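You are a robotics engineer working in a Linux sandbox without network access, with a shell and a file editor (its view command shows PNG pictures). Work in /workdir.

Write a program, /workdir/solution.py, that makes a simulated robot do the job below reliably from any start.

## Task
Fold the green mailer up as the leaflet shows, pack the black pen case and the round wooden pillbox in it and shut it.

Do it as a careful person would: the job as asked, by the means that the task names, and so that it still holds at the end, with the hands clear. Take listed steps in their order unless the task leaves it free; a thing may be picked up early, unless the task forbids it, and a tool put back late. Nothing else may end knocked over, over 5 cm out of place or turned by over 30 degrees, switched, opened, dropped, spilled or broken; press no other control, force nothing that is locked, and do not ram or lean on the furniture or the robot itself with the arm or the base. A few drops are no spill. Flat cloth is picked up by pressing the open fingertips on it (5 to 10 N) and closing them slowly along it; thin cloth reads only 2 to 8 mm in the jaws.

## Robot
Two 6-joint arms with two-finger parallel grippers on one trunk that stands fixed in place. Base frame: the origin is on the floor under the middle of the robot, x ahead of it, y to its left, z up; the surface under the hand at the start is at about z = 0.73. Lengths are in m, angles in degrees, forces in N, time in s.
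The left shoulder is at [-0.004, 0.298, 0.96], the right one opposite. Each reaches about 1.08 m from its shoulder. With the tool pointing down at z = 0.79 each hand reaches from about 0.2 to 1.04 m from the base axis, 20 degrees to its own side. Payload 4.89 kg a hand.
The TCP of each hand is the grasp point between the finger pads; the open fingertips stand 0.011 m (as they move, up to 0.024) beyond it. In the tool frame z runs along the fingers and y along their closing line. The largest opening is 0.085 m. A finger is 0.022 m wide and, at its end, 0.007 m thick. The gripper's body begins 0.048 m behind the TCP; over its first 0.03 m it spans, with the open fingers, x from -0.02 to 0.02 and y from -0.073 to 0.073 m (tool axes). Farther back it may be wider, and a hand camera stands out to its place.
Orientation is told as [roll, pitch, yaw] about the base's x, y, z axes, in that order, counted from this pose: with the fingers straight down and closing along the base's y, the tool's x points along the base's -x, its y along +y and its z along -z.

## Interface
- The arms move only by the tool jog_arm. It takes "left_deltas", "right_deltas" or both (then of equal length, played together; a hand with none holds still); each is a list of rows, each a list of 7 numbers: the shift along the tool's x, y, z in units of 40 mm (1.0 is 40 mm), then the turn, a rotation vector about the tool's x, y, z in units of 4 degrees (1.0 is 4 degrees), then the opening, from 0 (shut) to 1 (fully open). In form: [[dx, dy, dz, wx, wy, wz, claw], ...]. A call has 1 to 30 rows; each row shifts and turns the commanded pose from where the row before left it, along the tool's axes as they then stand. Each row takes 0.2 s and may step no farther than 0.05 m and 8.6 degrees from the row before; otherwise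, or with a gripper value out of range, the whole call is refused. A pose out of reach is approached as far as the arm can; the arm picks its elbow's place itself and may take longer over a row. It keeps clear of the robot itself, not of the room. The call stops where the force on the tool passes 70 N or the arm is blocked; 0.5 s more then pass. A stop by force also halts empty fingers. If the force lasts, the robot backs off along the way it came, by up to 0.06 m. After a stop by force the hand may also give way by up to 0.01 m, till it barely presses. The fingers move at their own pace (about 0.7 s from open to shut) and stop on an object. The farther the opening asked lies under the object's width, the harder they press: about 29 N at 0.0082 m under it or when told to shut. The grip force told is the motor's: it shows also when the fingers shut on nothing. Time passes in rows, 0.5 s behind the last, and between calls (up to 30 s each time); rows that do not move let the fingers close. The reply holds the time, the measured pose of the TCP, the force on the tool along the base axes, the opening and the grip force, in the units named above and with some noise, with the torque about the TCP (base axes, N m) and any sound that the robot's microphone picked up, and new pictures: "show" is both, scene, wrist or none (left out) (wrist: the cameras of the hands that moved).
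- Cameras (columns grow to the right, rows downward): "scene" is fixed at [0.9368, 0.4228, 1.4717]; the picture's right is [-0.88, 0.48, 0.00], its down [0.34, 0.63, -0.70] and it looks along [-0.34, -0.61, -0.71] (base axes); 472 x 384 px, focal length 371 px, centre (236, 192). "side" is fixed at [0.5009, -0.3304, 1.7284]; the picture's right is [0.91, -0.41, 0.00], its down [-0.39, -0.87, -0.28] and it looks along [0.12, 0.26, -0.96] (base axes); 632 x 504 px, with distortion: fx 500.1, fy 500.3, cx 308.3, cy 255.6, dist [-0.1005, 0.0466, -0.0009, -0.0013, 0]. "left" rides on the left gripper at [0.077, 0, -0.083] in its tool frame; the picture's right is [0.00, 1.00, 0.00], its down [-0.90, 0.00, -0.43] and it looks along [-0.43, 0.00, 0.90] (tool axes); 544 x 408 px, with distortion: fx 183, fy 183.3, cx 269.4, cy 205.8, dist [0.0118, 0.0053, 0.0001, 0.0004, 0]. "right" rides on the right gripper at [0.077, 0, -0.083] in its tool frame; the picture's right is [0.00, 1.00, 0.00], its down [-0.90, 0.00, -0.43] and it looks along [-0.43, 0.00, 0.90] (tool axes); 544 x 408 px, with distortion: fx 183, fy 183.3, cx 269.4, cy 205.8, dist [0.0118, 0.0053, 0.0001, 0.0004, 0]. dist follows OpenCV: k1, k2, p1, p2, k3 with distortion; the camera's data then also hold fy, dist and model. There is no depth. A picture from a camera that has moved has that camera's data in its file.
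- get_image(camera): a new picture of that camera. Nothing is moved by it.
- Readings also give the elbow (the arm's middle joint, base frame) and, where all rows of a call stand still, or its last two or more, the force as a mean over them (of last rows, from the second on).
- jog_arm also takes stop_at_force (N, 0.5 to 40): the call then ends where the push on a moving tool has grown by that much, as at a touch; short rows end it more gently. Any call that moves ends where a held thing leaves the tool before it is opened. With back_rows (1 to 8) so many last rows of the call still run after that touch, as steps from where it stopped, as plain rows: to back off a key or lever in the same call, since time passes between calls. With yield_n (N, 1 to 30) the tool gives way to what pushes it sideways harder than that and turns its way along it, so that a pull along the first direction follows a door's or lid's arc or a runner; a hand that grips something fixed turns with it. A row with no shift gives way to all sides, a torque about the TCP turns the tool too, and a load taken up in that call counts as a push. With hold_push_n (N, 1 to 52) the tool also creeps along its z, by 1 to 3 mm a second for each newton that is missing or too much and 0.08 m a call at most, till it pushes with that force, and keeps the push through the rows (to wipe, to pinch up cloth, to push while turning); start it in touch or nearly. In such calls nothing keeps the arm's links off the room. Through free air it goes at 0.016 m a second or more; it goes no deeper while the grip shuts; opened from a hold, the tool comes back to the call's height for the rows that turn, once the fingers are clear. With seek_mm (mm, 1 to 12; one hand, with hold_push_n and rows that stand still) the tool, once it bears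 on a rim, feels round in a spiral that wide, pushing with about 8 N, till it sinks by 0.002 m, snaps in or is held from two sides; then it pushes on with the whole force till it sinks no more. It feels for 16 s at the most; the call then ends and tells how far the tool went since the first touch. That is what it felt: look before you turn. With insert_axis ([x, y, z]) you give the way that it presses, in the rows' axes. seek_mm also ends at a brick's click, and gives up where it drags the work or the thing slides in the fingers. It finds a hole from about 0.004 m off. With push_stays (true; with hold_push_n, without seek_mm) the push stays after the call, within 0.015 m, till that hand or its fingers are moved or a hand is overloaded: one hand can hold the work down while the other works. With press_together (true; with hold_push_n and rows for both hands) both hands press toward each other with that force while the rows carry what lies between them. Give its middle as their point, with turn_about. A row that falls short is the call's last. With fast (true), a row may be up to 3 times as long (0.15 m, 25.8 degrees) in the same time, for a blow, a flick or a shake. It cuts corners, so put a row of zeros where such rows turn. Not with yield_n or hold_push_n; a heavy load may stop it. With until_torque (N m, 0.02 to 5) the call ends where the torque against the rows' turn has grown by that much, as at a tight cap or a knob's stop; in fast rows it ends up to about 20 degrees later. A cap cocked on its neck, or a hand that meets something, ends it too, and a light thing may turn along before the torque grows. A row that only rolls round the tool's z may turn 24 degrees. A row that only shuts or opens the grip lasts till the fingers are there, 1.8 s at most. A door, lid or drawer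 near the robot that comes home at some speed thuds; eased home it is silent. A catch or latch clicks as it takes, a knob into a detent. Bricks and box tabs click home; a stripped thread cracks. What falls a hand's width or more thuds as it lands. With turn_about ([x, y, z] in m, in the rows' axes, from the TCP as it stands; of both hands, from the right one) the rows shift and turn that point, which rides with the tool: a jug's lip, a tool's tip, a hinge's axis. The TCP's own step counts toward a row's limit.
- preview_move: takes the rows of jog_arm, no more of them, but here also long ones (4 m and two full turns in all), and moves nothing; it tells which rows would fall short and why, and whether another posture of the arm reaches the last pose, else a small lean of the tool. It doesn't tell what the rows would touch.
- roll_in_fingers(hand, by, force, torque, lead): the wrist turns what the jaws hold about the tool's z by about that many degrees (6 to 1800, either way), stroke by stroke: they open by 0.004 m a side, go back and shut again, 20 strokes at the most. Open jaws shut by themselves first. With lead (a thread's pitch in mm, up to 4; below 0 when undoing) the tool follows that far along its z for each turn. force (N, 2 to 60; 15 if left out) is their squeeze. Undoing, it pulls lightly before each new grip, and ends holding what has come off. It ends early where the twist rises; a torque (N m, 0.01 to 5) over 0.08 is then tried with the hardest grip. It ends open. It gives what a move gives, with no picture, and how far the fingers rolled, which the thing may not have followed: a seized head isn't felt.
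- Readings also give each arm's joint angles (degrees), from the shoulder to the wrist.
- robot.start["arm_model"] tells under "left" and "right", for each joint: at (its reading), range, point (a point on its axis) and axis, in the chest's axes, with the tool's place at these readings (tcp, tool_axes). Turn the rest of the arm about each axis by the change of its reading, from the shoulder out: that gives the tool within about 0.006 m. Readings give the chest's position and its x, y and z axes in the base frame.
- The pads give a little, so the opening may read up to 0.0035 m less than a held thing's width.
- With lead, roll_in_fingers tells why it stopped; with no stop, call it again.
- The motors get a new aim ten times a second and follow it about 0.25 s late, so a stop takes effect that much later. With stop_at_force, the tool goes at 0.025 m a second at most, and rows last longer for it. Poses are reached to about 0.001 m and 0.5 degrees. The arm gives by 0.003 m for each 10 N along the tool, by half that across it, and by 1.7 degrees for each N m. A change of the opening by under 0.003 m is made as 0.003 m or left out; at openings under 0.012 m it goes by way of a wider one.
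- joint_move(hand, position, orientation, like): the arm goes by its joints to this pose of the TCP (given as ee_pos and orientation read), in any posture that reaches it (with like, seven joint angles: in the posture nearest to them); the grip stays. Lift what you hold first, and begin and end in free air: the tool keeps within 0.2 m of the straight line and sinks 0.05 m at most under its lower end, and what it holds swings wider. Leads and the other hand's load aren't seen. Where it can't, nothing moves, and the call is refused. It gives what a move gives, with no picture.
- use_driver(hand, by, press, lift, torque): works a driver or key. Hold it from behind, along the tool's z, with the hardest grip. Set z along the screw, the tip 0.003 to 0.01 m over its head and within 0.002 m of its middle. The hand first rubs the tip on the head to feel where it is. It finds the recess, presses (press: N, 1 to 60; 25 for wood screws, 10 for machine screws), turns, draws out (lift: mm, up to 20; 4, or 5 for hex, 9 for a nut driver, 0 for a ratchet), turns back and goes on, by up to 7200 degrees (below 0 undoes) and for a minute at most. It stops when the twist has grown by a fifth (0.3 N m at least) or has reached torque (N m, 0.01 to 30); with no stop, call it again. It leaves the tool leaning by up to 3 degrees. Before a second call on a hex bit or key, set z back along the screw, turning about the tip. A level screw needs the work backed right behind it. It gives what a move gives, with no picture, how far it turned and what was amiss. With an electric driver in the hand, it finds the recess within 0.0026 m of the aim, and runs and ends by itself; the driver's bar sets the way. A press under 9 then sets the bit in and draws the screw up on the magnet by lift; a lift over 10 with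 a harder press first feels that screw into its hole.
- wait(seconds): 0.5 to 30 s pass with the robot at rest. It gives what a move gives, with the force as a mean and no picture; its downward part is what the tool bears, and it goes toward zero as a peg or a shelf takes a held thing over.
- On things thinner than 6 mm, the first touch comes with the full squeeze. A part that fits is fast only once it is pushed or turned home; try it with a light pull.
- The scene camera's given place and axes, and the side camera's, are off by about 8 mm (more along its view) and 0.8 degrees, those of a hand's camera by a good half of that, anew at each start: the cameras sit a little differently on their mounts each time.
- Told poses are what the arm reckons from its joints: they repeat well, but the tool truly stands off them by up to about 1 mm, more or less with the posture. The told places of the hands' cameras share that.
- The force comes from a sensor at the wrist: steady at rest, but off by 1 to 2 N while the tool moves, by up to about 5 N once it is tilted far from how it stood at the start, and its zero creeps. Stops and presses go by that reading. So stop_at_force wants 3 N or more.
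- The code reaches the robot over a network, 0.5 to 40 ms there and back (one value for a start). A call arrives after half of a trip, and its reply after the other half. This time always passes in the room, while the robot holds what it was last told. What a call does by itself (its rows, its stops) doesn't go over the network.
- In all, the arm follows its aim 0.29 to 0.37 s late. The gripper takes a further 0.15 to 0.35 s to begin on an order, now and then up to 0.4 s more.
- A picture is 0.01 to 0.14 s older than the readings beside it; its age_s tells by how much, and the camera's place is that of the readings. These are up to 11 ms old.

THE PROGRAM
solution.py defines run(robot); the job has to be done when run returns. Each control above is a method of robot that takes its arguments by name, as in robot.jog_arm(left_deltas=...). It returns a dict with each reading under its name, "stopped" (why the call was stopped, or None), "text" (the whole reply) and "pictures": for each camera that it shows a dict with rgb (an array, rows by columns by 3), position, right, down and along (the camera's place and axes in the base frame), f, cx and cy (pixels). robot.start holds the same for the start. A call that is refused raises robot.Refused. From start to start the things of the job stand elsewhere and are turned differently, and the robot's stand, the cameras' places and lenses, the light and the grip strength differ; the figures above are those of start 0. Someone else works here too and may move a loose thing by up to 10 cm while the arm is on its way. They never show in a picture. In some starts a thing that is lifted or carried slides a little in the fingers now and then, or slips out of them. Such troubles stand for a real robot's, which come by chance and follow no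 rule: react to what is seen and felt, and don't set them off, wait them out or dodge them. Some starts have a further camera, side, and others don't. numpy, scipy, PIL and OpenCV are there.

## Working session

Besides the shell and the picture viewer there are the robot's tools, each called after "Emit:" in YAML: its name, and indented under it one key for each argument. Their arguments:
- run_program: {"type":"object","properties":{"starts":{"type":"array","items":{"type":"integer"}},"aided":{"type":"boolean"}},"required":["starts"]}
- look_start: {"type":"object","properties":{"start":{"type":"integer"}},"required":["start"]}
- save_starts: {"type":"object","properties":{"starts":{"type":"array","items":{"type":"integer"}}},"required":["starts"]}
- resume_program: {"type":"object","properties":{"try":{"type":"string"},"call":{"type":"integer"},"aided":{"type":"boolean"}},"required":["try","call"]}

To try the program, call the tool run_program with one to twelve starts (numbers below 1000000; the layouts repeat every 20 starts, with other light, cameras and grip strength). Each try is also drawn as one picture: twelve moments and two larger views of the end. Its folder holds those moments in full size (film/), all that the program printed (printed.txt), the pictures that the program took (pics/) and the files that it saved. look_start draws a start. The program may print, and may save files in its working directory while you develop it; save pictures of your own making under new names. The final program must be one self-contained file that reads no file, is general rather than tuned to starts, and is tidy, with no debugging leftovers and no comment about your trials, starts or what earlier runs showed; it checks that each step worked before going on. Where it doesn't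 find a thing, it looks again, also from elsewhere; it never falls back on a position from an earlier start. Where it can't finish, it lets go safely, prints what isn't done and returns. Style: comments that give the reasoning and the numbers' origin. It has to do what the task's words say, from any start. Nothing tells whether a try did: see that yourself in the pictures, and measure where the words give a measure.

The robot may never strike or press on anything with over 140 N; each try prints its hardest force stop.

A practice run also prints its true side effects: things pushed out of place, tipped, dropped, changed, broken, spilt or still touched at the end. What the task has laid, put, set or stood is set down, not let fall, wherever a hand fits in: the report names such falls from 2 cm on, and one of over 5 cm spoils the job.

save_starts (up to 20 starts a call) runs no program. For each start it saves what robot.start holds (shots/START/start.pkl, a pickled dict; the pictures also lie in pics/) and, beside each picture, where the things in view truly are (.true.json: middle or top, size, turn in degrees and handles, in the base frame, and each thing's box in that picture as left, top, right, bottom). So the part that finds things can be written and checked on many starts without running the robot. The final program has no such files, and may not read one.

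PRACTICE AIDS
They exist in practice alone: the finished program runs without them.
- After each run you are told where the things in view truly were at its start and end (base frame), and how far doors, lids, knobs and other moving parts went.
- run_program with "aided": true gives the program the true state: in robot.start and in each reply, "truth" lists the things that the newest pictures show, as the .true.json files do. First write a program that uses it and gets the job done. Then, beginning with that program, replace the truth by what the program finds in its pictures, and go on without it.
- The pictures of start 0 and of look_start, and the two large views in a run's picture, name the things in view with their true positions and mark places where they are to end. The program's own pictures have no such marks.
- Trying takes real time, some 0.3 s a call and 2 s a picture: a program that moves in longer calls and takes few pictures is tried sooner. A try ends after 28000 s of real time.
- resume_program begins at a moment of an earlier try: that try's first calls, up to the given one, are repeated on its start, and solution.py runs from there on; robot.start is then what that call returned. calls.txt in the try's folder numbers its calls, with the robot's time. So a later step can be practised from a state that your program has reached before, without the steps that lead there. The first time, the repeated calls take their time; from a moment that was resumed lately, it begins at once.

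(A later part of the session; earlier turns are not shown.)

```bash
            log('  !! FAILED',e,[f'{f.name}:{f.line[:40]}' for f in traceback.extract_tb(e.__traceback__)[1:] if f.name not in('move','go')])
            if TRUE: T('failed')
            raise
    _attempt(job,act,creases)
    CK[i+1]=(job.robot.n,job.hands.reply['time_s'],state(job))
    if i==0: log('  table',job.table.frame.place,job.table.ends,round(job.table.depth),'mounts',*[c.mount for c in job.cameras.values()])
    if job.gap is not None: log('  moved: why',job.why,'routegap',job.gap,'roles',job.opener,job.creaser)
    if i==0:
        for n,F in job.things.items(): log('  ',n,F and F.place,n in TRUE and (TRUE[n]['centre'],TRUE[n]['yaw']))
Job.attempt=_attempt2
_ft=find_thing
def find_thing(views,name,grid,floor,allowed=True):
    F=_ft(views,name,grid,floor,allowed); t=TRUE.get(name); FINDS.append((name,[([c is w.camera for c in JOB.cameras.values()].index(True),w.picture) for w in views] if len(views)<3 else None,floor,t))
    log(f'    find {name} {find_thing.score:.2f}',F and (JOB.box.from_base(F.origin)[:2],round(wrap(2*(F.yaw-JOB.box.yaw))/2)),'true',t and (JOB.box.from_base(1000*np.array(t['centre'])),round(wrap(2*(t['yaw']-JOB.box.yaw))/2),t['tilt']))
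    return F
FINDS=[]
import builtins
def print(*a,**k):
    builtins.print(*a,**k)
    if 'file' not in k: log('  PRINT',*a)
'''
s=s.replace(old,new).replace("pickle.dump((LOOKS,{s:(c.mount,c.table) for s,c in JOB.cameras.items()}),open('looks.pkl','wb'))","pickle.dump((LOOKS,{s:(c.mount,c.table) for s,c in JOB.cameras.items()}),open('looks.pkl','wb')); pickle.dump(FINDS,open('finds.pkl','wb'))")
s=s.replace("report(self,'look',free)","report(self,'look' if not kw else 'look1',free)")
open(p,'w').write(s)
EOF
python dev/build.py v=1; python -m pyflakes solution.py 2>/dev/null | head; cat dev/dry.py | cut -c1-240
```

```text
built 1570
# kinematic dry run: real survey pictures, then no vision; reports reach margins and hand/arm gaps per step
import pickle,sys,glob,time,traceback
sys.path.insert(0,'/workdir/dev'); import geo,reach
for f in sorted(glob.glob('/workdir/src/[0-9]_*.py')): exec(compile(open(f).read(),f,'exec'))
np.set_printoptions(precision=0,suppress=True,linewidth=200)
class Fake:
    def __init__(s,start,pics):
        s.start=start; s.pics=pics; s.t=0; s.P={}; s.bad={}; s.q={}
        for side,n in NAME.items(): s.P[side]=[1000*np.array(start[n+'_ee_pos']),Rotation.from_euler('xyz',start[n+'_orientation'],degrees=True).as_matrix()@DOWN,85]
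    def reply(s):
        r={'stopped':None,'text':'click, click','time_s':s.t}
        for side,n in NAME.items():
            p,R,w=s.P[side]; r[n+'_ee_pos']=p/1000; r[n+'_orientation']=Rotation.from_matrix(R@DOWN).as_euler('xyz',degrees=True); r[n+'_opening']=max(w,s.held)/1000; r[n+'_wrist_force']=[0,0,0]
        return r
    held=3
    def wait(s,seconds): s.t+=seconds; return s.reply()
    def get_image(s,camera): return {'pictures':{camera:s.pics[camera].pop(0)}}
    def note(s,k,v):
        if v<s.bad.get(k,(1e9,))[0]: s.bad[k]=(v,[f.lineno for f in traceback.extract_stack() if 'job' in f.filename][-2:])
    def jog_arm(s,left_deltas=None,right_deltas=None,**k):
        n=len(left_deltas or right_deltas); s.t+=0.2*n+0.5
        for i in range(n):
            for side,d in ((LEFT,left_deltas),(RIGHT,right_deltas)):
                if d:
                    p,R,w=s.P[side]; r=np.array(d[i]); assert np.linalg.norm(r[:3])*40<50 and np.linalg.norm(r[3:6])*4<8.6 and 0<=r[6]<=1
                    s.P[side]=[p+R@r[:3]*40,R@turn(*r[3:6]*4),r[6]*85]
            if i%2==0 or i==n-1:
                for side in NAME:
                    m,s.q[side],_=reach.margins(side,s.P[side],s.q.get(side)); j=min(m,key=m.get)
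                    if m[j]<5: s.note(NAME[side][0]+j,m[j])
                    if job.table:
                        J=job.table.frame.from_base(wrist_joints(side,s.P[side][0],s.P[side][1][:,2])); v=job.table.ends[1]-64-J[:,0].max()
                        if v<20: s.note('wall',v)
                if np.linalg.norm(s.P[1][0]-s.P[-1][0])<260:
                    g=geo.hh(s.P[1],s.P[-1])
                    if g<25: s.note('hh',g)
                g=1000*geo.armgap(reach.ARM[1].links(s.q[1]),reach.ARM[-1].links(s.q[-1]))
                if g<30: s.note('arms',g)
        return s.reply()
def dry(start,pics,upto=99):
    global job
    r=Fake(start,pics); job=Job(r)
    for i,(what,step) in enumerate(job.steps()):
        if i>upto: break
        job.why=job.gap=None; t=time.time(); r.bad={}
        if 'pack' in what: r.held=THINGS[what[9:]][1]
        step()
        if i==0:
            job.look=lambda *a,**k:[]; job.views=lambda *a:[]; things=dict(job.things)
            globals()['find_thing']=lambda v,n,*a:things[n]
        print(i,what[:22],f't={r.t:.0f} cpu={time.time()-t:.0f}',job.table.frame.from_base(job.box.origin)[:2],round(wrap(job.box.yaw-job.table.frame.yaw)),(job.opener,job.creaser,job.gap) if i==1 else (job.why if job.why else ''),' '.join(
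if __name__=='__main__':
    ft=find_thing
    for run,s in (('034_start21',1),('034_start38',18)):
        V,tr=pickle.load(open(f'/workdir/runs/{run}/survey.pkl','rb')); st=pickle.load(open(f'/workdir/shots/{s}/start.pkl','rb')); find_thing=ft
        dry(st,{c:[v[c] for v in V[1:]] for c in ('left','right')})
```

```bash
cd /workdir; ls; ls runs | tail -5; wc -l src/*.py dev/*.py
```

```text
a.png
dev
dump.py
dump2.py
m0.png
m1.png
pics
runs
shots
solution.py
src
start0
039_start21
040_start21
041_start21
042_start21
043_start21
   207 src/1_core.py
   247 src/2_view.py
   174 src/3_table.py
   220 src/4_paths.py
   619 src/5_job.py
    14 dev/build.py
    15 dev/cam.py
    22 dev/chk.py
   139 dev/core.py
    61 dev/dbg.py
    56 dev/dry.py
    23 dev/e1.py
     8 dev/e2.py
    20 dev/e3.py
    25 dev/e4.py
    25 dev/e5.py
    34 dev/e6.py
    19 dev/e7.py
   129 dev/geo.py
    98 dev/hook.py
     6 dev/io_.py
    81 dev/lib0.py
    11 dev/m.py
   174 dev/model.py
    17 dev/mont.py
   128 dev/paths.py
    21 dev/reach.py
    25 dev/s1.py
    12 dev/s2.py
    11 dev/s3.py
    30 dev/s4.py
    34 dev/s5.py
    16 dev/s6.py
    22 dev/t1.py
    18 dev/t2.py
    37 dev/t3.py
    26 dev/t4.py
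    25 dev/t5.py
    12 dev/v0.py
    25 dev/v1.py
    13 dev/v2.py
    20 dev/v3.py
    20 dev/v4.py
    42 dev/view.py
    40 dev/x1.py
    18 dev/x2.py
    76 dev/x3.py
    77 dev/x4.py
    54 dev/x5.py
     6 dev/xa.py
    18 dev/xb.py
  3270 total
```

```bash
cd /workdir; cat src/1_core.py src/2_*.py
```

```text
"""Folds the green mailer, packs the pen case and the pillbox in it and shuts it.

Lengths are in mm, angles in degrees. The mailer's frame has its origin on the table under
the middle of the base, X to the right and Y toward the lid. Fingertip paths are written for
the right hand on the right half and mirrored for the left.
"""
import contextlib
import functools
import itertools
import math
import re

import cv2
import numpy as np
from scipy.optimize import least_squares
from scipy.spatial.transform import Rotation

LEFT, RIGHT = -1, 1                     # a side is also the sign of X there
NAME = {LEFT: "left", RIGHT: "right"}
DOWN = np.diag([-1.0, 1.0, -1.0])       # tool axes at orientation [0, 0, 0]
ACROSS, BACK, UP = np.eye(3)


class Failed(Exception):
    """A step did not work."""


# ---------------------------------------------------------------- geometry and arms

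def sin(deg):
    return np.sin(np.radians(deg))


def cos(deg):
    return np.cos(np.radians(deg))


def turn(x, y, z):
    """Matrix of a rotation vector."""
    return Rotation.from_rotvec(np.radians([x, y, z])).as_matrix()


def wrap(deg):
    return (deg + 180) % 360 - 180


def bearing(vector):
    return np.degrees(np.arctan2(vector[..., 1], vector[..., 0]))


def sweep(first, last, step):
    """From first to last, both included, in steps of about that size."""
    return np.linspace(first, last, max(1, round(abs(last - first) / step)) + 1)


def tip_length(opening):
    """TCP to fingertip: 11 mm open, 24 mm shut, on the arc of the 57.5 mm finger link."""
    return math.sqrt(57.5 ** 2 - (opening / 2 - 5.7) ** 2) - 33


def lean(out, back, spin=0):
    """Tool axes of a right hand whose wrist leans toward +X (out) and +Y (back).

    At spin 0 the camera is toward -Y and the jaws close along X; at 90 it is toward +X.
    """
    return turn(-back, out, 0) @ turn(0, 0, spin + 90) @ DOWN


def touching(point, normal, axes):
    """Place of the shut fingertip (22 x 14 mm, 22 x 24 mm at 9 mm up) that rests on a plane."""
    corners = np.array([(x, y * k, z) for x in (-11, 11) for k in (-1, 1)
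                        for y, z in ((7, 0), (12, -9))]) @ axes.T
    return point - np.min(corners @ normal) * normal


class Frame:
    """An upright frame on the table."""

    def __init__(self, x, y, z, yaw):
        self.origin, self.yaw, self.axes = np.array([x, y, z], float), yaw, turn(0, 0, yaw)
        self.place = np.array([x, y, yaw], float)

    def moved_to(self, place):
        return Frame(*place[:2], self.origin[2], place[2])

    def to_base(self, points):
        return self.origin + np.asarray(points, float) @ self.axes.T

    def from_base(self, points):
        return (np.asarray(points, float) - self.origin) @ self.axes

    def pose(self, side, tip, axes, opening=0):
        """Hand pose from a fingertip place given for the right side, mirrored for the left."""
        mirror = np.diag([side, 1.0, 1.0])
        axes = self.axes @ mirror @ axes @ np.diag([1.0, side, 1.0])
        return self.to_base(mirror @ tip) - axes[:, 2] * tip_length(opening), axes, opening


def placed(places, points):
    """Points (m, 3) as they lie in each of the frames `places` (..., x y yaw): (..., m, 3)."""
    x, y, yaw = np.moveaxis(places, -1, 0)[..., None]
    u, v, z = np.transpose(points)
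    return np.stack([x + cos(yaw) * u - sin(yaw) * v, y + sin(yaw) * u + cos(yaw) * v, z + 0 * x], -1)


def shoulder(side):
    return np.array([60.0, -420.0 * side, 960.0])


def wrist_joints(side, tcp, along):
    """The three wrist joints, from the tool inward, for a TCP and the tool's direction.

    As in robot.start["arm_model"]: the last lies 242 mm behind the TCP and 133 mm inside the
    arm's plane, and the links between them are 100 and 127 mm long.
    """
    last = tcp - 242 * along
    away = last - shoulder(side)
    distance = np.maximum(np.linalg.norm(away[..., :2], axis=-1), 133)
    plane = bearing(away) - side * np.degrees(np.arcsin(133 / distance))
    inward = side * np.stack([-sin(plane), cos(plane), 0 * plane], -1)
    link = side * np.cross(along, inward)
    middle = last - 100 * link / np.linalg.norm(link, axis=-1, keepdims=True)
    return np.stack([last, middle, middle - 127 * inward])


def arm_slack(side, joints):
    """How far (mm) these wrist joints are from where the arm cannot bring them.

    Upper arm and forearm span 817 mm straight and 175 mm folded. The joints, 64 mm in radius,
    must also clear the trunk's beam, which ends at x = 150 and z = 800.
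    """
    span = np.linalg.norm(joints[2] - shoulder(side), axis=-1)
    beam = np.hypot(np.maximum(joints[..., 0] - 150, 0), np.maximum(joints[..., 2] - 800, 0))
    return np.min([815 - span, span - 175, beam.min(0) - 64], 0)


class Hands:
    """Plays poses (TCP, tool axes, opening) as rows of jog_arm."""

    def __init__(self, robot):
        self.robot, self.reply, self.clicks = robot, robot.start, 0
        self.aim = {side: (*self.measured(side), self.opening(side)) for side in NAME}

    def measured(self, side):
        axes = Rotation.from_euler("xyz", self.reply[NAME[side] + "_orientation"], degrees=True)
        return 1000 * np.array(self.reply[NAME[side] + "_ee_pos"]), axes.as_matrix() @ DOWN

    def opening(self, side):
        return min(85.0, max(0.0, 1000 * self.reply[NAME[side] + "_opening"]))

    def pinching(self, side):
        """Told to shut, the fingers have stopped on one to three layers of card."""
        return self.aim[side][2] == 0 and 1 < self.opening(side) < 15

    def wait(self, seconds):
        self.reply = self.robot.wait(seconds=seconds)

    @staticmethod
    def rows_to(starts, goals, step):
        """Splits the way into rows of at most `step` mm and 8 degrees: a list of {side: pose}."""
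        spins = {side: Rotation.from_matrix(starts[side][1].T @ goal[1]).as_rotvec(degrees=True)
                 for side, goal in goals.items()}
        count = math.ceil(max(max(np.linalg.norm(goal[0] - starts[side][0]) / step,
                                  np.linalg.norm(spins[side]) / 8, 1) for side, goal in goals.items()))
        return [{side: (starts[side][0] + part * (goal[0] - starts[side][0]),
                        starts[side][1] @ turn(*part * spins[side]), goal[2])
                 for side, goal in goals.items()} for part in np.arange(1, count + 1) / count]

    def move(self, paths, step=45, carrying=False, **options):
        """Runs {side: [pose, ...]}; a shorter path waits at its end.

        Gives False if it ended at the touch asked for or with the carried thing gone.
        """
        plan = []
        for i in range(max(map(len, paths.values()))):
            goals = {side: path[min(i, len(path) - 1)] for side, path in paths.items()}
            plan += self.rows_to(plan[-1] if plan else self.aim, goals, step)
        while plan:
            part, rows, wanted = plan[:30], {}, dict(self.aim)
            for side in part[0]:
                poses = [self.aim[side]] + [row[side] for row in part]
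                rows[NAME[side] + "_deltas"] = [
                    [*(a[1].T @ (b[0] - a[0]) / 40).tolist(),
                     *(Rotation.from_matrix(a[1].T @ b[1]).as_rotvec(degrees=True) / 4).tolist(),
                     float(b[2]) / 85] for a, b in zip(poses, poses[1:])]
            try:
                self.reply = self.robot.jog_arm(**rows, **options)
            except self.robot.Refused as refusal:
                raise Failed(f"a move was refused ({refusal})") from None
            self.clicks += self.reply["text"].count("click")
            why = self.reply["stopped"] or ("out of reach" in self.reply["text"] and "out of reach")
            if not why:
                self.aim.update(part[-1])
                plan = plan[30:]
                continue
            # A stop makes both arms take their measured poses as the new aims.
            row = re.search(r"row (\d+)", why)
            done = min(int(row.group(1)), len(part)) if row else len(part)
            wanted.update(part[done - 1])
            self.aim = {side: (*self.measured(side), wanted[side][2]) for side in NAME}
            if "as was asked" in why or ("left the tool" in why and carrying):
                return False
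            if "left the tool" not in why:
                raise Failed(f"an arm was stopped ({why})")
            # Card that brushes both fingers counts as held; its parting is no reason to stop.
            plan = self.rows_to(self.aim, wanted, step) + [{**wanted, **row} for row in plan[done:]]
        return True


# ---------------------------------------------------------------- pictures

GREEN = 0.17                            # greenness: the card has 0.3 or more, all else under 0.08


class Camera:
    """What is learnt about a camera: how it sits off its told mount, how it sees the table."""

    def __init__(self):
        self.mount = np.zeros(6)        # shift along its own axes, then a rotation vector
        self.table = np.zeros(3)


class View:
    """One picture, as greenness, blueness and lightness."""

    def __init__(self, picture, camera, opening=None):
        self.picture, self.camera = picture, camera
        # Log ratios do not change with shade; the 12 keeps grain in black parts from looking coloured.
        red, green, blue = cv2.split(np.log(cv2.GaussianBlur(np.float32(picture["rgb"]), (0, 0), 0.7) + 12))
        self.colour = np.dstack([green - (red + blue) / 2, blue - red, green])
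        if opening is not None:
            # A hand's own fingers and links fill a wedge in the lower half of its picture.
            rows, columns = np.indices(red.shape)
            x, y = (columns - picture["cx"]) / picture["f"], (rows - picture["cy"]) / picture["f"]
            wedge = opening / 230 + np.interp(y, [0.05, 0.28, 0.36, 1], [0.11, 0.2, 0.45, 1.6])
            self.colour[(y > 0.05) & (abs(x) < wedge)] = np.nan

    def eye(self, mount=None):
        """The camera's place and axes."""
        mount = self.camera.mount if mount is None else mount
        axes = np.column_stack([self.picture[name] for name in ("right", "down", "along")])
        return 1000 * np.asarray(self.picture["position"]) + axes @ mount[:3], axes @ turn(*mount[3:])

    def pixels(self, points, mount=None):
        """Columns and rows of points (..., 3); far outside the picture for what it cannot show."""
        position, axes = self.eye(mount)
        seen = (points - position) @ axes
        x, y = np.moveaxis(seen[..., :2] / np.maximum(seen[..., 2:], 1), -1, 0)
        k1, k2, p1, p2, k3 = self.picture.get("dist", np.zeros(5))
        square = np.minimum(x * x + y * y, 5)
        scale = 1 + square * (k1 + square * (k2 + square * k3))
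        x, y = (x * scale + 2 * p1 * x * y + p2 * (square + 2 * x * x),
                y * scale + 2 * p2 * x * y + p1 * (square + 2 * y * y))
        focal = self.picture["f"], self.picture.get("fy", self.picture["f"])
        return np.clip(np.stack([x, y], -1) * focal + (self.picture["cx"], self.picture["cy"]), -9999, 9999)

    def at(self, pixels):
        """The colour at a 2-d array of pixels; NaN where nothing is seen."""
        return cv2.remap(self.colour, np.float32(pixels), None, cv2.INTER_LINEAR, borderValue=(math.nan,) * 3)

    def sample(self, points):
        return self.at(self.pixels(points))

    def is_table(self, colour):
        """The table's blueness holds to 0.08 even in shade; floor and black things have 0.2 less."""
        off = colour - self.camera.table
        return (abs(off[..., 0]) < 0.1) & (abs(off[..., 1]) < 0.08) & (abs(off[..., 2]) < 1.2)

    def cover(self, outlines):
        """The pixels inside any of these outlines."""
        cover = np.zeros(self.colour.shape[:2], np.uint8)
        pixels = np.int32(8 * self.pixels(np.vstack(outlines)))
        for corners in np.split(pixels, np.cumsum([len(outline) for outline in outlines])[:-1]):
            cv2.fillPoly(cover, [corners], 1, shift=3)
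        return cover


# ---------------------------------------------------------------- the mailer

# Measured on pictures of the flat blank.
BOARD = 3.0
HINGE = 56.5                            # Y of the back wall's crease; the front one is opposite
MIDDLE = np.array([0.0, 50.0, 0.0])     # the blank's centre of mass, and of the least circle round it
EAR = [(90, 59), (140, 59), (143, 62), (143, 103), (119, 118), (90, 121)]
WING = [(82, 124), (97, 128), (112, 138), (127, 153), (139, 172), (139, 205), (82, 223)]


def strip(*right_half):
    return [*right_half, *((-x, y) for x, y in reversed(right_half))]


def sideways(x, y, far_x, far_y):
    return [(x, -y), (far_x, -far_y), (far_x, far_y), (x, y)]


# name: (the panel it hangs on, a point of the crease, the axis it folds about, its outline)
PANELS = {
    "base": (None, (0, 0), (0, 0), strip((93.3, -HINGE), (93.3, HINGE))),
    "front wall": ("base", (0, -HINGE), (-1, 0), strip((90, -121), (90, -HINGE))),
    "back wall": ("base", (0, HINGE), (1, 0), strip((90, HINGE), (90, 121.5))),
    "lid": ("back wall", (0, 121.5), (1, 0), strip((82, 121.5), (82, 231.2))),
    "flap": ("lid", (0, 231.2), (1, 0), strip((78, 231.2), (78, 272), (73, 283), (62, 290))),
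    **{f"{NAME[side]} {name}": (parent.format(NAME[side]), (side * shape[0][0], 0), (0, -side),
                                [(side * x, y) for x, y in shape])
       for side in NAME for name, parent, shape in (
           ("front ear", "front wall", [(x, -y) for x, y in EAR]),
           ("back ear", "back wall", EAR),
           ("wing", "lid", WING),
           ("outer wall", "base", sideways(93.3, 58, 158.3, 58)),
           ("wall top", "{} outer wall", sideways(158.3, 54, 165.2, 54)),
           ("inner wall", "{} wall top", sideways(165.2, 53.5, 229, 51)))},
}
CORNERS = {name: np.array([(x, y, 0.0) for x, y in panel[3]]) for name, panel in PANELS.items()}


def rim(corners):
    """Points every 7 mm or so round an outline, and the outward normals there."""
    points, normals = [], []
    for a, b in zip(corners, np.roll(corners, -1, 0)):
        count = math.ceil(np.linalg.norm(b - a) / 7)
        normal = np.cross(b - a, UP) / np.linalg.norm(b - a)
        points += [a + (b - a) * (i + 0.5) / count for i in range(count)]
        normals += [normal * np.sign(normal @ (a - corners.mean(0)))] * count
    return np.array(points), np.array(normals)


RIMS = {name: rim(corners) for name, corners in CORNERS.items()}


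def panel_places(box, folds):
    """{panel: (axes, origin)} of each panel's middle plane, for {panel: angle of its crease}."""
    places = {None: (box.axes, box.origin + BOARD / 2 * UP)}
    for name, (parent, crease, way, _) in PANELS.items():
        axes, origin = places[parent]
        folded = axes @ turn(*folds.get(name, 0) * np.array([*way, 0]))
        places[name] = folded, origin + (axes - folded) @ (*crease, 0)
    del places[None]
    return places


def outlines(box, folds):
    return [origin + CORNERS[name] @ axes.T for name, (axes, origin) in panel_places(box, folds).items()]


def rims(box, folds, eye):
    """All rim points, and the ways along and out of the rim, on the faces toward the eye."""
    found = []
    for name, (axes, origin) in panel_places(box, folds).items():
        points, normals = (part @ axes.T for part in RIMS[name])
        lift = BOARD / 2 * np.sign((eye - origin) @ axes[:, 2]) * axes[:, 2]
        found.append((origin + lift + points, np.cross(axes[:, 2], normals), normals))
    return [np.vstack(column) for column in zip(*found)]


def changed(box, folds, free, values):
    """The mailer after a change in x, y, yaw and the creases named in `free`."""
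    return box.moved_to(box.place + values[:3]), {
        **folds, **{name: folds.get(name, 0) + change for name, change in zip(free, values[3:])}}


def search_mailer(views, box, folds, free):
    """Coarse fit: the model covers as much green and as little table as it can.

    It finds creases 90 degrees from where they should be, and a box moved by 120 mm.
    """
    # What is neither may be a hand in front of the card, so it counts for little.
    votes = [np.select([view.colour[..., 0] > GREEN, view.is_table(view.colour), np.isnan(view.colour[..., 0])],
                       [1, -1, 0], -0.2) for view in views]

    def score(values):
        shape = outlines(*changed(box, folds, free, values))
        return sum(vote[view.cover(shape) > 0].sum() for view, vote in zip(views, votes)) - abs(values).sum()

    values, reaches = np.zeros(3 + len(free)), np.diag([120, 120, 32, *[90] * len(free)])
    for scale, reach in itertools.product((1, 0.6, 0.3, 0.3, 0.12, 0.12), reaches[::-1]):
        values = max((values + scale * part * reach for part in sweep(-1, 1, 0.25)), key=score)
    return changed(box, folds, free, values)


def match_outline(view, box, folds, span):
    """Seeks the end of the green within `span` pixels of the model's silhouette.

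    Gives the rim points that matched, their pixels and normals, and how many were in view.
    """
    points, along, outward = rims(box, folds, view.eye()[0])
    pixels = view.pixels(points)
    normals = (view.pixels(points + along) - pixels)[:, ::-1] * (1, -1)
    normals *= np.sign(np.sum(normals * (view.pixels(points + outward) - pixels), 1, keepdims=True))
    normals /= np.linalg.norm(normals, axis=1, keepdims=True) + 1e-9

    def across(steps):
        return np.float32(pixels[:, None] + normals[:, None] * np.array(steps)[:, None])

    steps = sweep(-span - 3, span + 3, 0.5)
    colour = view.at(across(steps))
    covered = cv2.remap(view.cover(outlines(box, folds)), across([-3, 3, 5, 7]), None, cv2.INTER_NEAREST)
    in_view = (covered == (1, 0, 0, 0)).all(1) & np.isfinite(colour).all((1, 2))
    # Where neither card nor table shows, a hand is in the way.
    in_view &= ((colour[..., 0] > GREEN) | view.is_table(colour)).mean(1) > 0.2
    index, found = [], []
    for i in np.flatnonzero(in_view):
        green = colour[i, :, 0]
        ends = 6 + np.flatnonzero((green[6:-6] > GREEN) & (green[7:-5] <= GREEN))
        if len(ends):
            end = ends[np.argmin(abs(steps[ends]))]
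            if green[end - 6:end].min() > GREEN > green[end + 1:end + 7].max():
                # Blur spreads the step; its middle is where half of it is made.
                share = (green[end - 5:end + 7] - green[end + 6]) / (green[end - 5] - green[end + 6])
                index.append(i)
                found.append(pixels[i] + normals[i] * (steps[end - 5] + 0.5 * np.clip(share, 0, 1).sum() - 0.25))
    return np.array(index, int), np.reshape(found, (-1, 2)), normals[index], int(in_view.sum())


def fit_mailer(views, box, folds, free=(), cameras=(), spans=(6, 3)):
    """Fine fit of the place, the creases named in `free` and the mounts of `cameras`.

    Gives the frame, the folds and the share of the silhouette in view that agrees to 1.5 px.
    """
    count = 3 + len(free)

    def mounts(values):
        return dict(zip(cameras, values[count + 1:].reshape(-1, 6)))

    def misses(values):
        state, errors = changed(box, folds, free, values), []
        for view, (index, found, normals, _) in zip(views, matches):
            pixels = view.pixels(rims(*state, view.eye()[0])[0][index], mounts(values).get(view.camera))
            errors.append(np.sum((found - pixels) * normals, 1) - values[count])
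        return np.concatenate([*errors, 0.5 * values / spread])

    # What the pictures leave open stays near its first value. After the mailer's own values come
    # the pixels by which blur widens the green, and the mounts with their stated errors.
    spread = np.array([15, 15, 5, *[10] * len(free), 0.1, *[5, 5, 7, 0.5, 0.5, 0.5] * len(cameras)])
    values = np.concatenate([np.zeros(count + 1), *(camera.mount for camera in cameras)])
    for span in spans:
        matches = [match_outline(view, *changed(box, folds, free, values), span) for view in views]
        fit = least_squares(misses, values, loss="soft_l1", f_scale=span / 8, x_scale=spread, max_nfev=8)
        values = fit.x
        for camera, mount in mounts(values).items():
            camera.mount = mount
    agreeing = np.sum(abs(fit.fun[:-len(values)]) < 1.5)
    return *changed(box, folds, free, values), agreeing / max(30, sum(match[3] for match in matches))


def ear_angle(views, box, folds, ear):
    """An ear stands before other card, so it is found where its rim shows the most contrast."""
    points, normals = (part[abs(RIMS[ear][0][:, 0]) > 95] for part in RIMS[ear])

    def contrast(angle):
        axes, origin = panel_places(box, {**folds, ear: angle})[ear]
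        across = origin + (points[:, None] + normals[:, None] * sweep(-5, 5, 1)[:, None]) @ axes.T
        return np.nansum([np.minimum(np.ptp(view.sample(across)[..., 2], axis=1), 0.5) for view in views])

    return max(sweep(-30, 130, 2), key=contrast)
```

```bash
cd /workdir; cat src/3_table.py src/4_paths.py
```

```text
# ---------------------------------------------------------------- the table and what lies on it

CELL = 4.0                              # of the maps, which cover all that the arms reach
GRID = np.dstack(np.meshgrid(np.arange(100, 1300, CELL), np.arange(-1100, 1100, CELL), indexing="ij"))
ORIGIN = Frame(0, 0, 0, 0)
THINGS = {"pen case": (135, 36, 19), "pillbox": (51, 51, 20)}      # length, width, height


def level(points, height):
    return np.dstack([points, np.full(points.shape[:2], height)])


def stamp(shapes, margin=0):
    """Outlines, widened by a margin, as map cells round their origin."""
    half = round(340 / CELL)
    cells = np.ones((2 * half + 1, 2 * half + 1), np.uint8)
    for corners in shapes:
        cv2.fillPoly(cells, [np.int32(8 * (corners[:, 1::-1] / CELL + half))], 0, shift=3)
    return np.float32(cv2.distanceTransform(cells, cv2.DIST_L2, 5) * CELL <= margin)


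def find_blank(views, height):
    """The flat blank's place and turn to a cell and 5 degrees, or None."""
    green = np.float32(np.any([view.sample(level(GRID, height + BOARD))[..., 0] > GREEN for view in views], 0))
    best = 0.45, None                   # hands and arms may hide half of it
    for yaw in range(-180, 180, 5):
        shapes = outlines(Frame(0, 0, 0, yaw), {})
        pattern = (2 * stamp(shapes) - stamp(shapes, 24)) / stamp(shapes).sum()
        score = cv2.filter2D(green, -1, pattern, borderType=cv2.BORDER_CONSTANT)
        if score.max() > best[0]:
            best = score.max(), Frame(*GRID.reshape(-1, 2)[score.argmax()], height, yaw)
    return best[1]


def learn_table_colour(views, blank):
    """Most of a band 15 to 60 mm round the flat blank is table."""
    shapes = outlines(ORIGIN, {})
    cells = np.argwhere(stamp(shapes, 60) > stamp(shapes, 15)) * CELL - 340
    band = blank.to_base(level(cells[None], 0))
    for camera in {view.camera for view in views}:
        camera.table = np.nanmedian(np.hstack([view.sample(band) for view in views if view.camera is camera])[0], 0)


def square(middle, half, cell):
    """A grid like GRID round a point."""
    return np.dstack(np.meshgrid(*[sweep(-half, half, cell)] * 2, indexing="ij")) + middle[:2]


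def find_thing(views, name, grid, floor, allowed=True):
    """The frame (X along it) of a thing that lies at height `floor` within the grid, or None.

    Its top is unlike both table and card up to its outline, and all four sides end there.
    """
    length, width, height = THINGS[name]
    colours = np.array([view.sample(level(grid, floor + height)) for view in views])
    _, less_blue, darker = np.moveaxis(np.array([[[view.camera.table]] for view in views]) - colours, -1, 0)
    if name == "pillbox":               # its wood is over 0.8 less blue than the table
        like = np.interp(less_blue, [0.5, 0.8], [0, 1])
    else:                               # darker than the table in shade, or 0.3 less blue where it glares
        like = np.interp(np.maximum(darker, 0) + 8 * less_blue, [0.9, 1.35], [0, 1])
    # Hands differ from view to view, so the view that is least like the thing counts.
    like = np.float32(np.nan_to_num(np.fmin.reduce(like * ~(colours[..., 0] > GREEN))))
    cell = grid[1, 0, 0] - grid[0, 0, 0]
    offsets = square(ORIGIN.origin, cell * round((length / 2 + 15) / cell), cell)
    best = 0.42, None                   # the things reach 0.5 to 0.9, what merely resembles them 0.4
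    for yaw in [0] if name == "pillbox" else np.arange(0, 180, 1.5 * cell):
        u, v = np.moveaxis(offsets @ turn(0, 0, yaw)[:2, :2], -1, 0)
        ends, flanks = abs(u) - length / 2, abs(v) - width / 2
        outside = np.hypot(u, v) - width / 2 if name == "pillbox" else np.maximum(ends, flanks)
        contrasts = []
        for part in ((ends > flanks) & (u > 0), (ends > flanks) & (u < 0), (ends <= flanks) & (v > 0), (ends <= flanks) & (v < 0)):
            inner, outer = (part & (abs(outside - band) < 5) for band in (-5, 5))
            contrasts.append(cv2.filter2D(like, -1, np.float32(inner / inner.sum() - outer / outer.sum())))
        score = (2 * np.min(contrasts, 0) + np.mean(contrasts, 0)) / 3 * allowed
        if score.max() > best[0]:
            best = score.max(), Frame(*grid.reshape(-1, 2)[score.argmax()], floor, yaw)
    find_thing.score = best[0]; find_thing.like = like
    return best[1]


class Table:
    """The table's front edge, its ends, and the free room on it."""

    def __init__(self, views, blank):
        points = level(GRID, blank.origin[2])
        colours = [view.sample(points) for view in views]
        # Only the table has its colour, so one view of it proves a cell bare.
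        bare = np.any([view.is_table(colour) for view, colour in zip(views, colours)], 0)
        under_blank = np.zeros(bare.shape, np.uint8)
        for corners in outlines(blank, {}):
            cv2.fillPoly(under_blank, [np.int32(np.round((corners[:, 1::-1] - GRID[0, 0, ::-1]) / CELL))], 1)
        free = cv2.morphologyEx(np.uint8(bare) | cv2.dilate(under_blank, np.ones((5, 5))), cv2.MORPH_OPEN, np.ones((3, 3)))
        parts = cv2.connectedComponents(free, connectivity=4)[1]
        free = parts == parts[under_blank > 0][0]
        self.frame = self.front_edge(points[free & bare], blank)
        x, y, _ = np.moveaxis(self.frame.from_base(points), -1, 0)
        front = free & (y < 300)
        self.ends = np.percentile(x[front], [0.1, 99.9])
        behind = free & (abs(x - self.frame.from_base(blank.origin)[0]) < 150)
        self.depth = np.percentile(y[behind], 97)
        self.top = (y > 0) & (y < self.depth + 100) & (x > self.ends[0]) & (x < self.ends[1])
        # Card may overhang the front edge, up to the robot's trunk.
        free |= (y < 2 * CELL) & (x > self.ends[0]) & (x < self.ends[1]) & (GRID[..., 0] > 160)
        self.gaps = CELL * (cv2.distanceTransform(np.uint8(free), cv2.DIST_L2, 5)
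                            - cv2.distanceTransform(np.uint8(~free), cv2.DIST_L2, 5))

    @staticmethod
    def front_edge(points, blank):
        """The frame on the front edge, Y inward: of all lines that bound the table, the best filled."""
        best = 0, None
        for yaw in bearing(blank.origin) - 90 + sweep(-60, 60, 0.25):
            inward = points[:, :2] @ (-sin(yaw), cos(yaw))
            edge = np.percentile(inward, 0.3)
            count = np.sum(abs(inward - edge - 4) < 6)
            if count > best[0]:
                best = count, Frame(-sin(yaw) * edge, cos(yaw) * edge, blank.origin[2], yaw)
        return best[1]

    def gap(self, places, points):
        """For each place, the least distance from these points to anything on the table."""
        cells = np.int32(np.round((placed(places, points)[..., :2] - GRID[0, 0]) / CELL))
        return self.gaps[tuple(np.moveaxis(np.clip(cells, 0, np.array(self.gaps.shape) - 1), -1, 0))].min(-1)

    def inside(self, points):
        """How far points lie inside the front edge."""
        return self.frame.from_base(points)[..., 1]

    def slack(self, side, tcp, along):
        """The arm's slack, with a wall taken to stand at the table's ends and behind the free part."""
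        joints = wrist_joints(side, tcp, along)
        x, y, _ = np.moveaxis(self.frame.from_base(joints), -1, 0)
        room = np.min([x - self.ends[0] - 64, self.ends[1] - 64 - x, self.depth - y], (0, 1))
        return np.minimum(arm_slack(side, joints), room)

    def reach(self, places, side, path):
        """For each place of the mailer, the arm's least slack along a fingertip path."""
        tcp, axes, _ = zip(*(Frame(0, 0, self.frame.origin[2], 0).pose(side, *tip) for tip in path))
        along = placed(places * (0, 0, 1), np.array(axes)[..., 2])
        return self.slack(side, placed(places, tcp), along).min(-1)

    def places(self, along, inside, turns):
        """All combinations of distances along and inside the edge and turns against it."""
        x, y, turns = np.reshape(np.meshgrid(along, inside, turns), (3, -1))
        return np.column_stack([self.frame.to_base(np.column_stack([x, y, 0 * x]))[:, :2], self.frame.yaw + turns])

    def route(self, box, goal, folds):
        """Places from the box to the goal: slide, turn about MIDDLE where there is room, slide."""
        start, end = (np.array([*frame.to_base(MIDDLE)[:2], frame.yaw]) for frame in (box, goal))
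        spots = np.vstack([start, end, self.places(sweep(*self.ends, 16), sweep(100, 260, 16), 0)])[:, :2]
        short = wrap(goal.yaw - box.yaw)
        routes = []
        for spot, change in itertools.product(spots, (short, short - math.copysign(360, short))):
            stops = start, (*spot, box.yaw), (*spot, box.yaw + change), (*end[:2], box.yaw + change)
            routes.append(np.vstack([np.linspace(a, b, 21)[1:] for a, b in zip(stops, stops[1:])]))
        routes = np.array(routes)
        # A degree moves the rim by 4.4 mm. Room under 20 mm makes a stretch count many times over.
        steps = np.linalg.norm(np.diff(routes, axis=1, prepend=np.tile(start, (len(routes), 1, 1))) * (1, 1, 4.4), axis=2)
        gaps = self.gap(routes, footprint(folds) - MIDDLE)
        best = np.argmin(np.sum(steps * (1 + (lack(gaps, 20) / 4) ** 2), 1))
        travelled = np.cumsum([0, *steps[best]])
        route = np.column_stack([np.interp(sweep(0, travelled[-1], 15), travelled, column)
                                 for column in np.vstack([start, routes[best]]).T])
        route[:, :2] = placed(route, [-MIDDLE])[:, 0, :2]
        return route, gaps[best].min()


def lack(value, wanted):
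    return np.maximum(wanted - value, 0)


def footprint(folds):
    return rims(ORIGIN, folds, UP)[0][::3] * (1, 1, 0)


# ---------------------------------------------------------------- fingertip paths

class Tip:
    """A pose of the right hand in the mailer's frame: between the fingertips, tool axes, opening."""

    def __init__(self, place, axes, opening=0):
        self.place, self.axes, self.opening = np.array(place, float), axes, opening

    def __iter__(self):
        return iter((self.place, self.axes, self.opening))

    def shifted(self, x=0, y=0, z=0):
        return Tip(self.place + (x, y, z), self.axes, self.opening)

    def drawn_back(self, distance):
        return self.shifted(*-distance * self.axes[:, 2])

    def opened(self, opening):
        return Tip(self.place, self.axes, opening)


HOME = Tip((190, 60, 250), lean(15, 0))         # the camera overlooks the box, upright lid and all
BESIDE = Tip((160, -50, 160), lean(20, 0, 45))  # on the way to the front, clear of folded wings


def wall_axes(end, angle):
    """Directions up the front (end -1) or back (+1) wall and out of its outer face."""
    return np.array([0, end * cos(angle), sin(angle)]), np.array([0, end * sin(angle), -cos(angle)])


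def on_wall(end, angle, x, up):
    """A point of the wall's outer face, so far up from its crease."""
    along, outside = wall_axes(end, angle)
    return (x, end * HINGE, BOARD / 2) + up * along + BOARD / 2 * outside


def resting(x, y, axes, opening=0):
    """A finger that rests on flat card."""
    return Tip(touching(np.array([x, y, BOARD]), UP, axes), axes, opening)


HOLD_BACK = resting(45, 102, lean(25, 20, 60))
HOLD_BASE = resting(45, 8, lean(28, 0))
# Two fingers, so that the blank cannot turn; the second leans toward an arm at full stretch.
HOLD_SIDE = resting(185, 0, lean(15, 0, 90), 70), resting(195, 0, turn(0, 0, -45) @ lean(25, 0, 90), 60)


def hook(y, z, tilt=30):
    """The open hand, leaning over the table's edge, with its near finger's pad ending at y, z."""
    return Tip((40, y + 42.5 * cos(tilt), z + 42.5 * sin(tilt)), lean(0, -tilt, 90), 85)


def hook_lift(angle, crease=-HINGE):
    """The near finger lifts the card, 14 mm from its front edge, about the crease at this Y."""
    return hook(*on_wall(-1, angle, 0, crease + 106.5)[1:] + (crease + HINGE, 0))


HOOK_IN = [hook(-138, 45, 15), hook(-130, 0, 25), hook(-112, -28)]
TIP_UP = [hook_lift(angle, HINGE) for angle in sweep(0, 84, 8.4)]
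# The far finger comes down on the base in an arc that pushes it neither back nor forward.
ROCK_DOWN = [hook(-17 - 105 * cos(angle), -39 + 105 * sin(angle)) for angle in sweep(46, 4, 7)]


def wall_grip(angle, x=40, up=42, out=0):
    """Pinches the front wall from above its edge."""
    return Tip((x, -HINGE, BOARD / 2) + up * wall_axes(-1, angle)[0], turn(90 - angle, 0, 0) @ lean(out, 0, 90))


def wall_hold(angle):
    """The pinch that holds the box, leaning out of the other hand's way."""
    return wall_grip(angle, 50, 44, 30)


def front_press(angle):
    """Beyond 123 degrees the hand has no room to turn; its near finger alone presses on."""
    return Tip(on_wall(-1, angle, 40, 46) + 7 * np.array([0, cos(33), -sin(33)]), turn(-33, 0, 0) @ lean(0, 0, 90), 14)


FRONT_OVER = [*map(wall_grip, sweep(67, 123, 8)), *map(front_press, (123, *sweep(123, 154, 5)))]


def lid_push(angle, back=0, up=None):
    """Turns the back wall by the lid that stands on it: at the flap's edge, or lower on its face."""
    along, outside = wall_axes(1, angle)
    axes, x = lean(np.interp(angle, [50, 125], [28, 10]), back), np.interp(angle, [50, 125], [25, 0])
    if up is None:
        return Tip((x, HINGE + 12.5, -20.5) + 233 * along, axes)
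    return Tip(touching(on_wall(1, angle, x, up), outside, axes), axes)


BACK_UP = [lid_push(angle, np.interp(angle, [45, 80], [-6, 0])) for angle in sweep(27, 92, 6.5)]
# The finger slides down to the wall itself, so that the lid's own crease is spared.
BACK_OVER = [lid_push(*values) for values in (
    (102, 6, 208), (112, 15, 205), (122, 22, 170), (128, 22, 110), (134, 18, 60), (141, 11, 54), (148, 5, 52))]
FLAP_SWING = (-25, 0, 30, 60, 90, 130, 165)     # angles at which the leans below are given


def flap_push(crease, outward, angle, radius, axes):
    """The shut finger on the outer face of an ear or wing that swings in about an upright crease."""
    along, outside = cos(angle) * ACROSS - sin(angle) * outward, sin(angle) * ACROSS + cos(angle) * outward
    return Tip(touching(crease + radius * along + BOARD / 2 * outside, outside, axes), axes)


def ear_push(end, wall, angle):
    def at(*values):
        return np.interp(angle, FLAP_SWING, values)

    along, outward = wall_axes(end, wall)
    if end > 0:                         # the hand has to stay clear of the lid and its wing
        height, axes = at(22, 22, 22, 22, 24, 28, 28), lean(at(52, 52, 48, 42, 28, 10, 3), at(8, 0, -10, -18, -25, -27, -28))
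    else:
        height, axes = 34, lean(12, at(-10, -10, -7, -3, 0, 0, 0))
    return flap_push((90, end * HINGE, BOARD / 2) + height * along, outward, angle, at(34, 34, 36, 38, 38, 38, 38), axes)


LID_HINGE = np.array([0, HINGE, 66.5])


def lid_axes(angle):
    """Directions along the lid (or flap) and out of its outer face; 0 is upright, 90 shut."""
    return wall_axes(1, 90 + angle)


def wing_push(angle):
    def at(*values):
        return np.interp(angle, FLAP_SWING, values)

    axes = lean(at(45, 45, 42, 36, 26, 10, 3), at(8, 0, -10, -18, -25, -27, -28))
    return flap_push(LID_HINGE + (82, 0, 42), BACK, angle, 38, axes)


def swing(push):
    """In to 168 degrees, and gently out again while the card springs back."""
    return [*map(push, sweep(-25, 168, 12))], [*map(push, sweep(150, 70, 16)), push(70).drawn_back(70)]


def tipped(tip, angle):
    """The pose that tips a held box backward about its back edge."""
    axes, pivot = turn(-angle, 0, 0), np.array([0, 58.0, 0])
    return Tip(pivot + axes @ (tip.place - pivot), axes @ tip.axes, tip.opening)


def heading(angle):
    return np.array([cos(angle), 0, sin(angle)])


def side_lift(angle, y=-8, opening=0):
    """A finger's flank on the side wall's free edge, the fingertip 22 mm under it."""
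    axes, edge = lean(np.interp(angle, [40, 90], [30, 14]), -4), (93.3, y, BOARD / 2) + 137 * heading(angle)
    return Tip(edge + 22 * axes[:, 2] - (11 + opening / 2) * axes[:, 1], axes, opening)


def roll(bend):
    """The inner finger rolls the inner wall over while the outer one backs the outer wall."""
    crease, outside = (93.3, -8, 66.5) + 6.9 * heading(90 + bend / 2), heading(bend)
    axes = lean(np.interp(bend, [0, 100, 165], [20, 22, 0]), -4)
    point = crease + np.interp(bend, [0, 130, 180], [46, 44, 40]) * heading(90 + bend) + BOARD / 2 * outside
    opening = 62 if bend < 90 else (97 - point[0]) / -axes[0, 1]
    corners = np.array([(0, opening / 2 + y, z) for y, z in ((0, 0), (7, 0), (12, -9))]) @ axes.T
    return Tip(point - corners[np.argmin(corners @ outside)], axes, opening)


def astride(z, opening=0, out=0, x=90):
    """A finger on either side of the double wall. Leaning so, the palm meets its top at z = 15."""
    return Tip((x, 15, z), lean(out, -32), opening)


UNDER_SIDE = side_lift(16, -32)
ROLL = [*map(roll, sweep(0, 150, 10))]
# The tabs drag on the base for the last 15 degrees: a deep pinch, turned outward, gets them over.
DEEP_PINCH = [astride(27, 40, -4, 84), astride(19, 40, -10, 89), *(astride(19, 0, out) for out in (-10, -10, -10, -7, -4, -1, 2, 0, 0))]


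def flap_grip(lid, flap):
    knee = LID_HINGE + 30 * ACROSS + 109.7 * lid_axes(lid)[0]
    return Tip(knee + 14 * lid_axes(lid + flap)[0], turn(lid + flap, 0, 0) @ lean(0, 0, 90))


def flap_bend(part):
    """The lid is bent back as the flap is bent forward, so that the hand turns by 60 degrees only."""
    return flap_grip(-45 * part, 105 * part)


SET_DOWN = {"pen case": 0, "pillbox": -16}      # Y in the box; the case is then pushed back


def shove(x, y, z):
    """A finger in the box, leaning back so that its camera clears the front wall."""
    return Tip((x, y, z), lean(0, 6))


def on_lid(lid, up):
    along, outside = lid_axes(lid)
    return LID_HINGE + up * along + BOARD / 2 * outside


def straddle(lid, flap):
    """Near finger on the flap, far finger on the lid, 50 mm apart: both angles are guided."""
    along, outside = lid_axes(lid + flap)
    near = LID_HINGE + 109.7 * lid_axes(lid)[0] + 37 * along + BOARD / 2 * outside
    depth = (on_lid(lid, 0) - near) @ lid_axes(lid)[1]
    tilt = max(-8, lid - 90 + math.degrees(math.asin(min(1, depth / 50))))
    across = np.array([0, cos(tilt), sin(tilt)])
    return Tip(near + max(0, 7 * across @ outside) * outside + 25 * across, lean(0, -tilt, 90), 50)


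def lid_press(lid, up, tilt=10):
    """The far finger alone on the lid."""
    return Tip(on_lid(lid, up) - 25 * np.array([0, cos(tilt), sin(tilt)]), lean(0, -tilt, 90), 50)


# (lid, flap): the flap is bent far enough in for its edge to pass behind the front wall.
TUCK = [straddle(*angles) for angles in (
    (-19, 57), (-10, 59), (0, 62), (10, 66), (20, 72), (28, 80), (35, 90), (41, 100), (46, 110),
    (50, 116), (54, 119), (58, 119), (62, 117), (65, 115))]
SHUT = [lid_press(69, 62, 20), lid_press(72, 70, 17), lid_press(75, 78, 13),
        *(lid_press(angle, 78 + 1.3 * (angle - 75)) for angle in sweep(78, 87, 3)), lid_press(90, 98).shifted(z=-8)]
HOLD_RIM = Tip((100, 0, 65.7), lean(25, 0, 90))  # the finger's edge lies across the double wall's top
```

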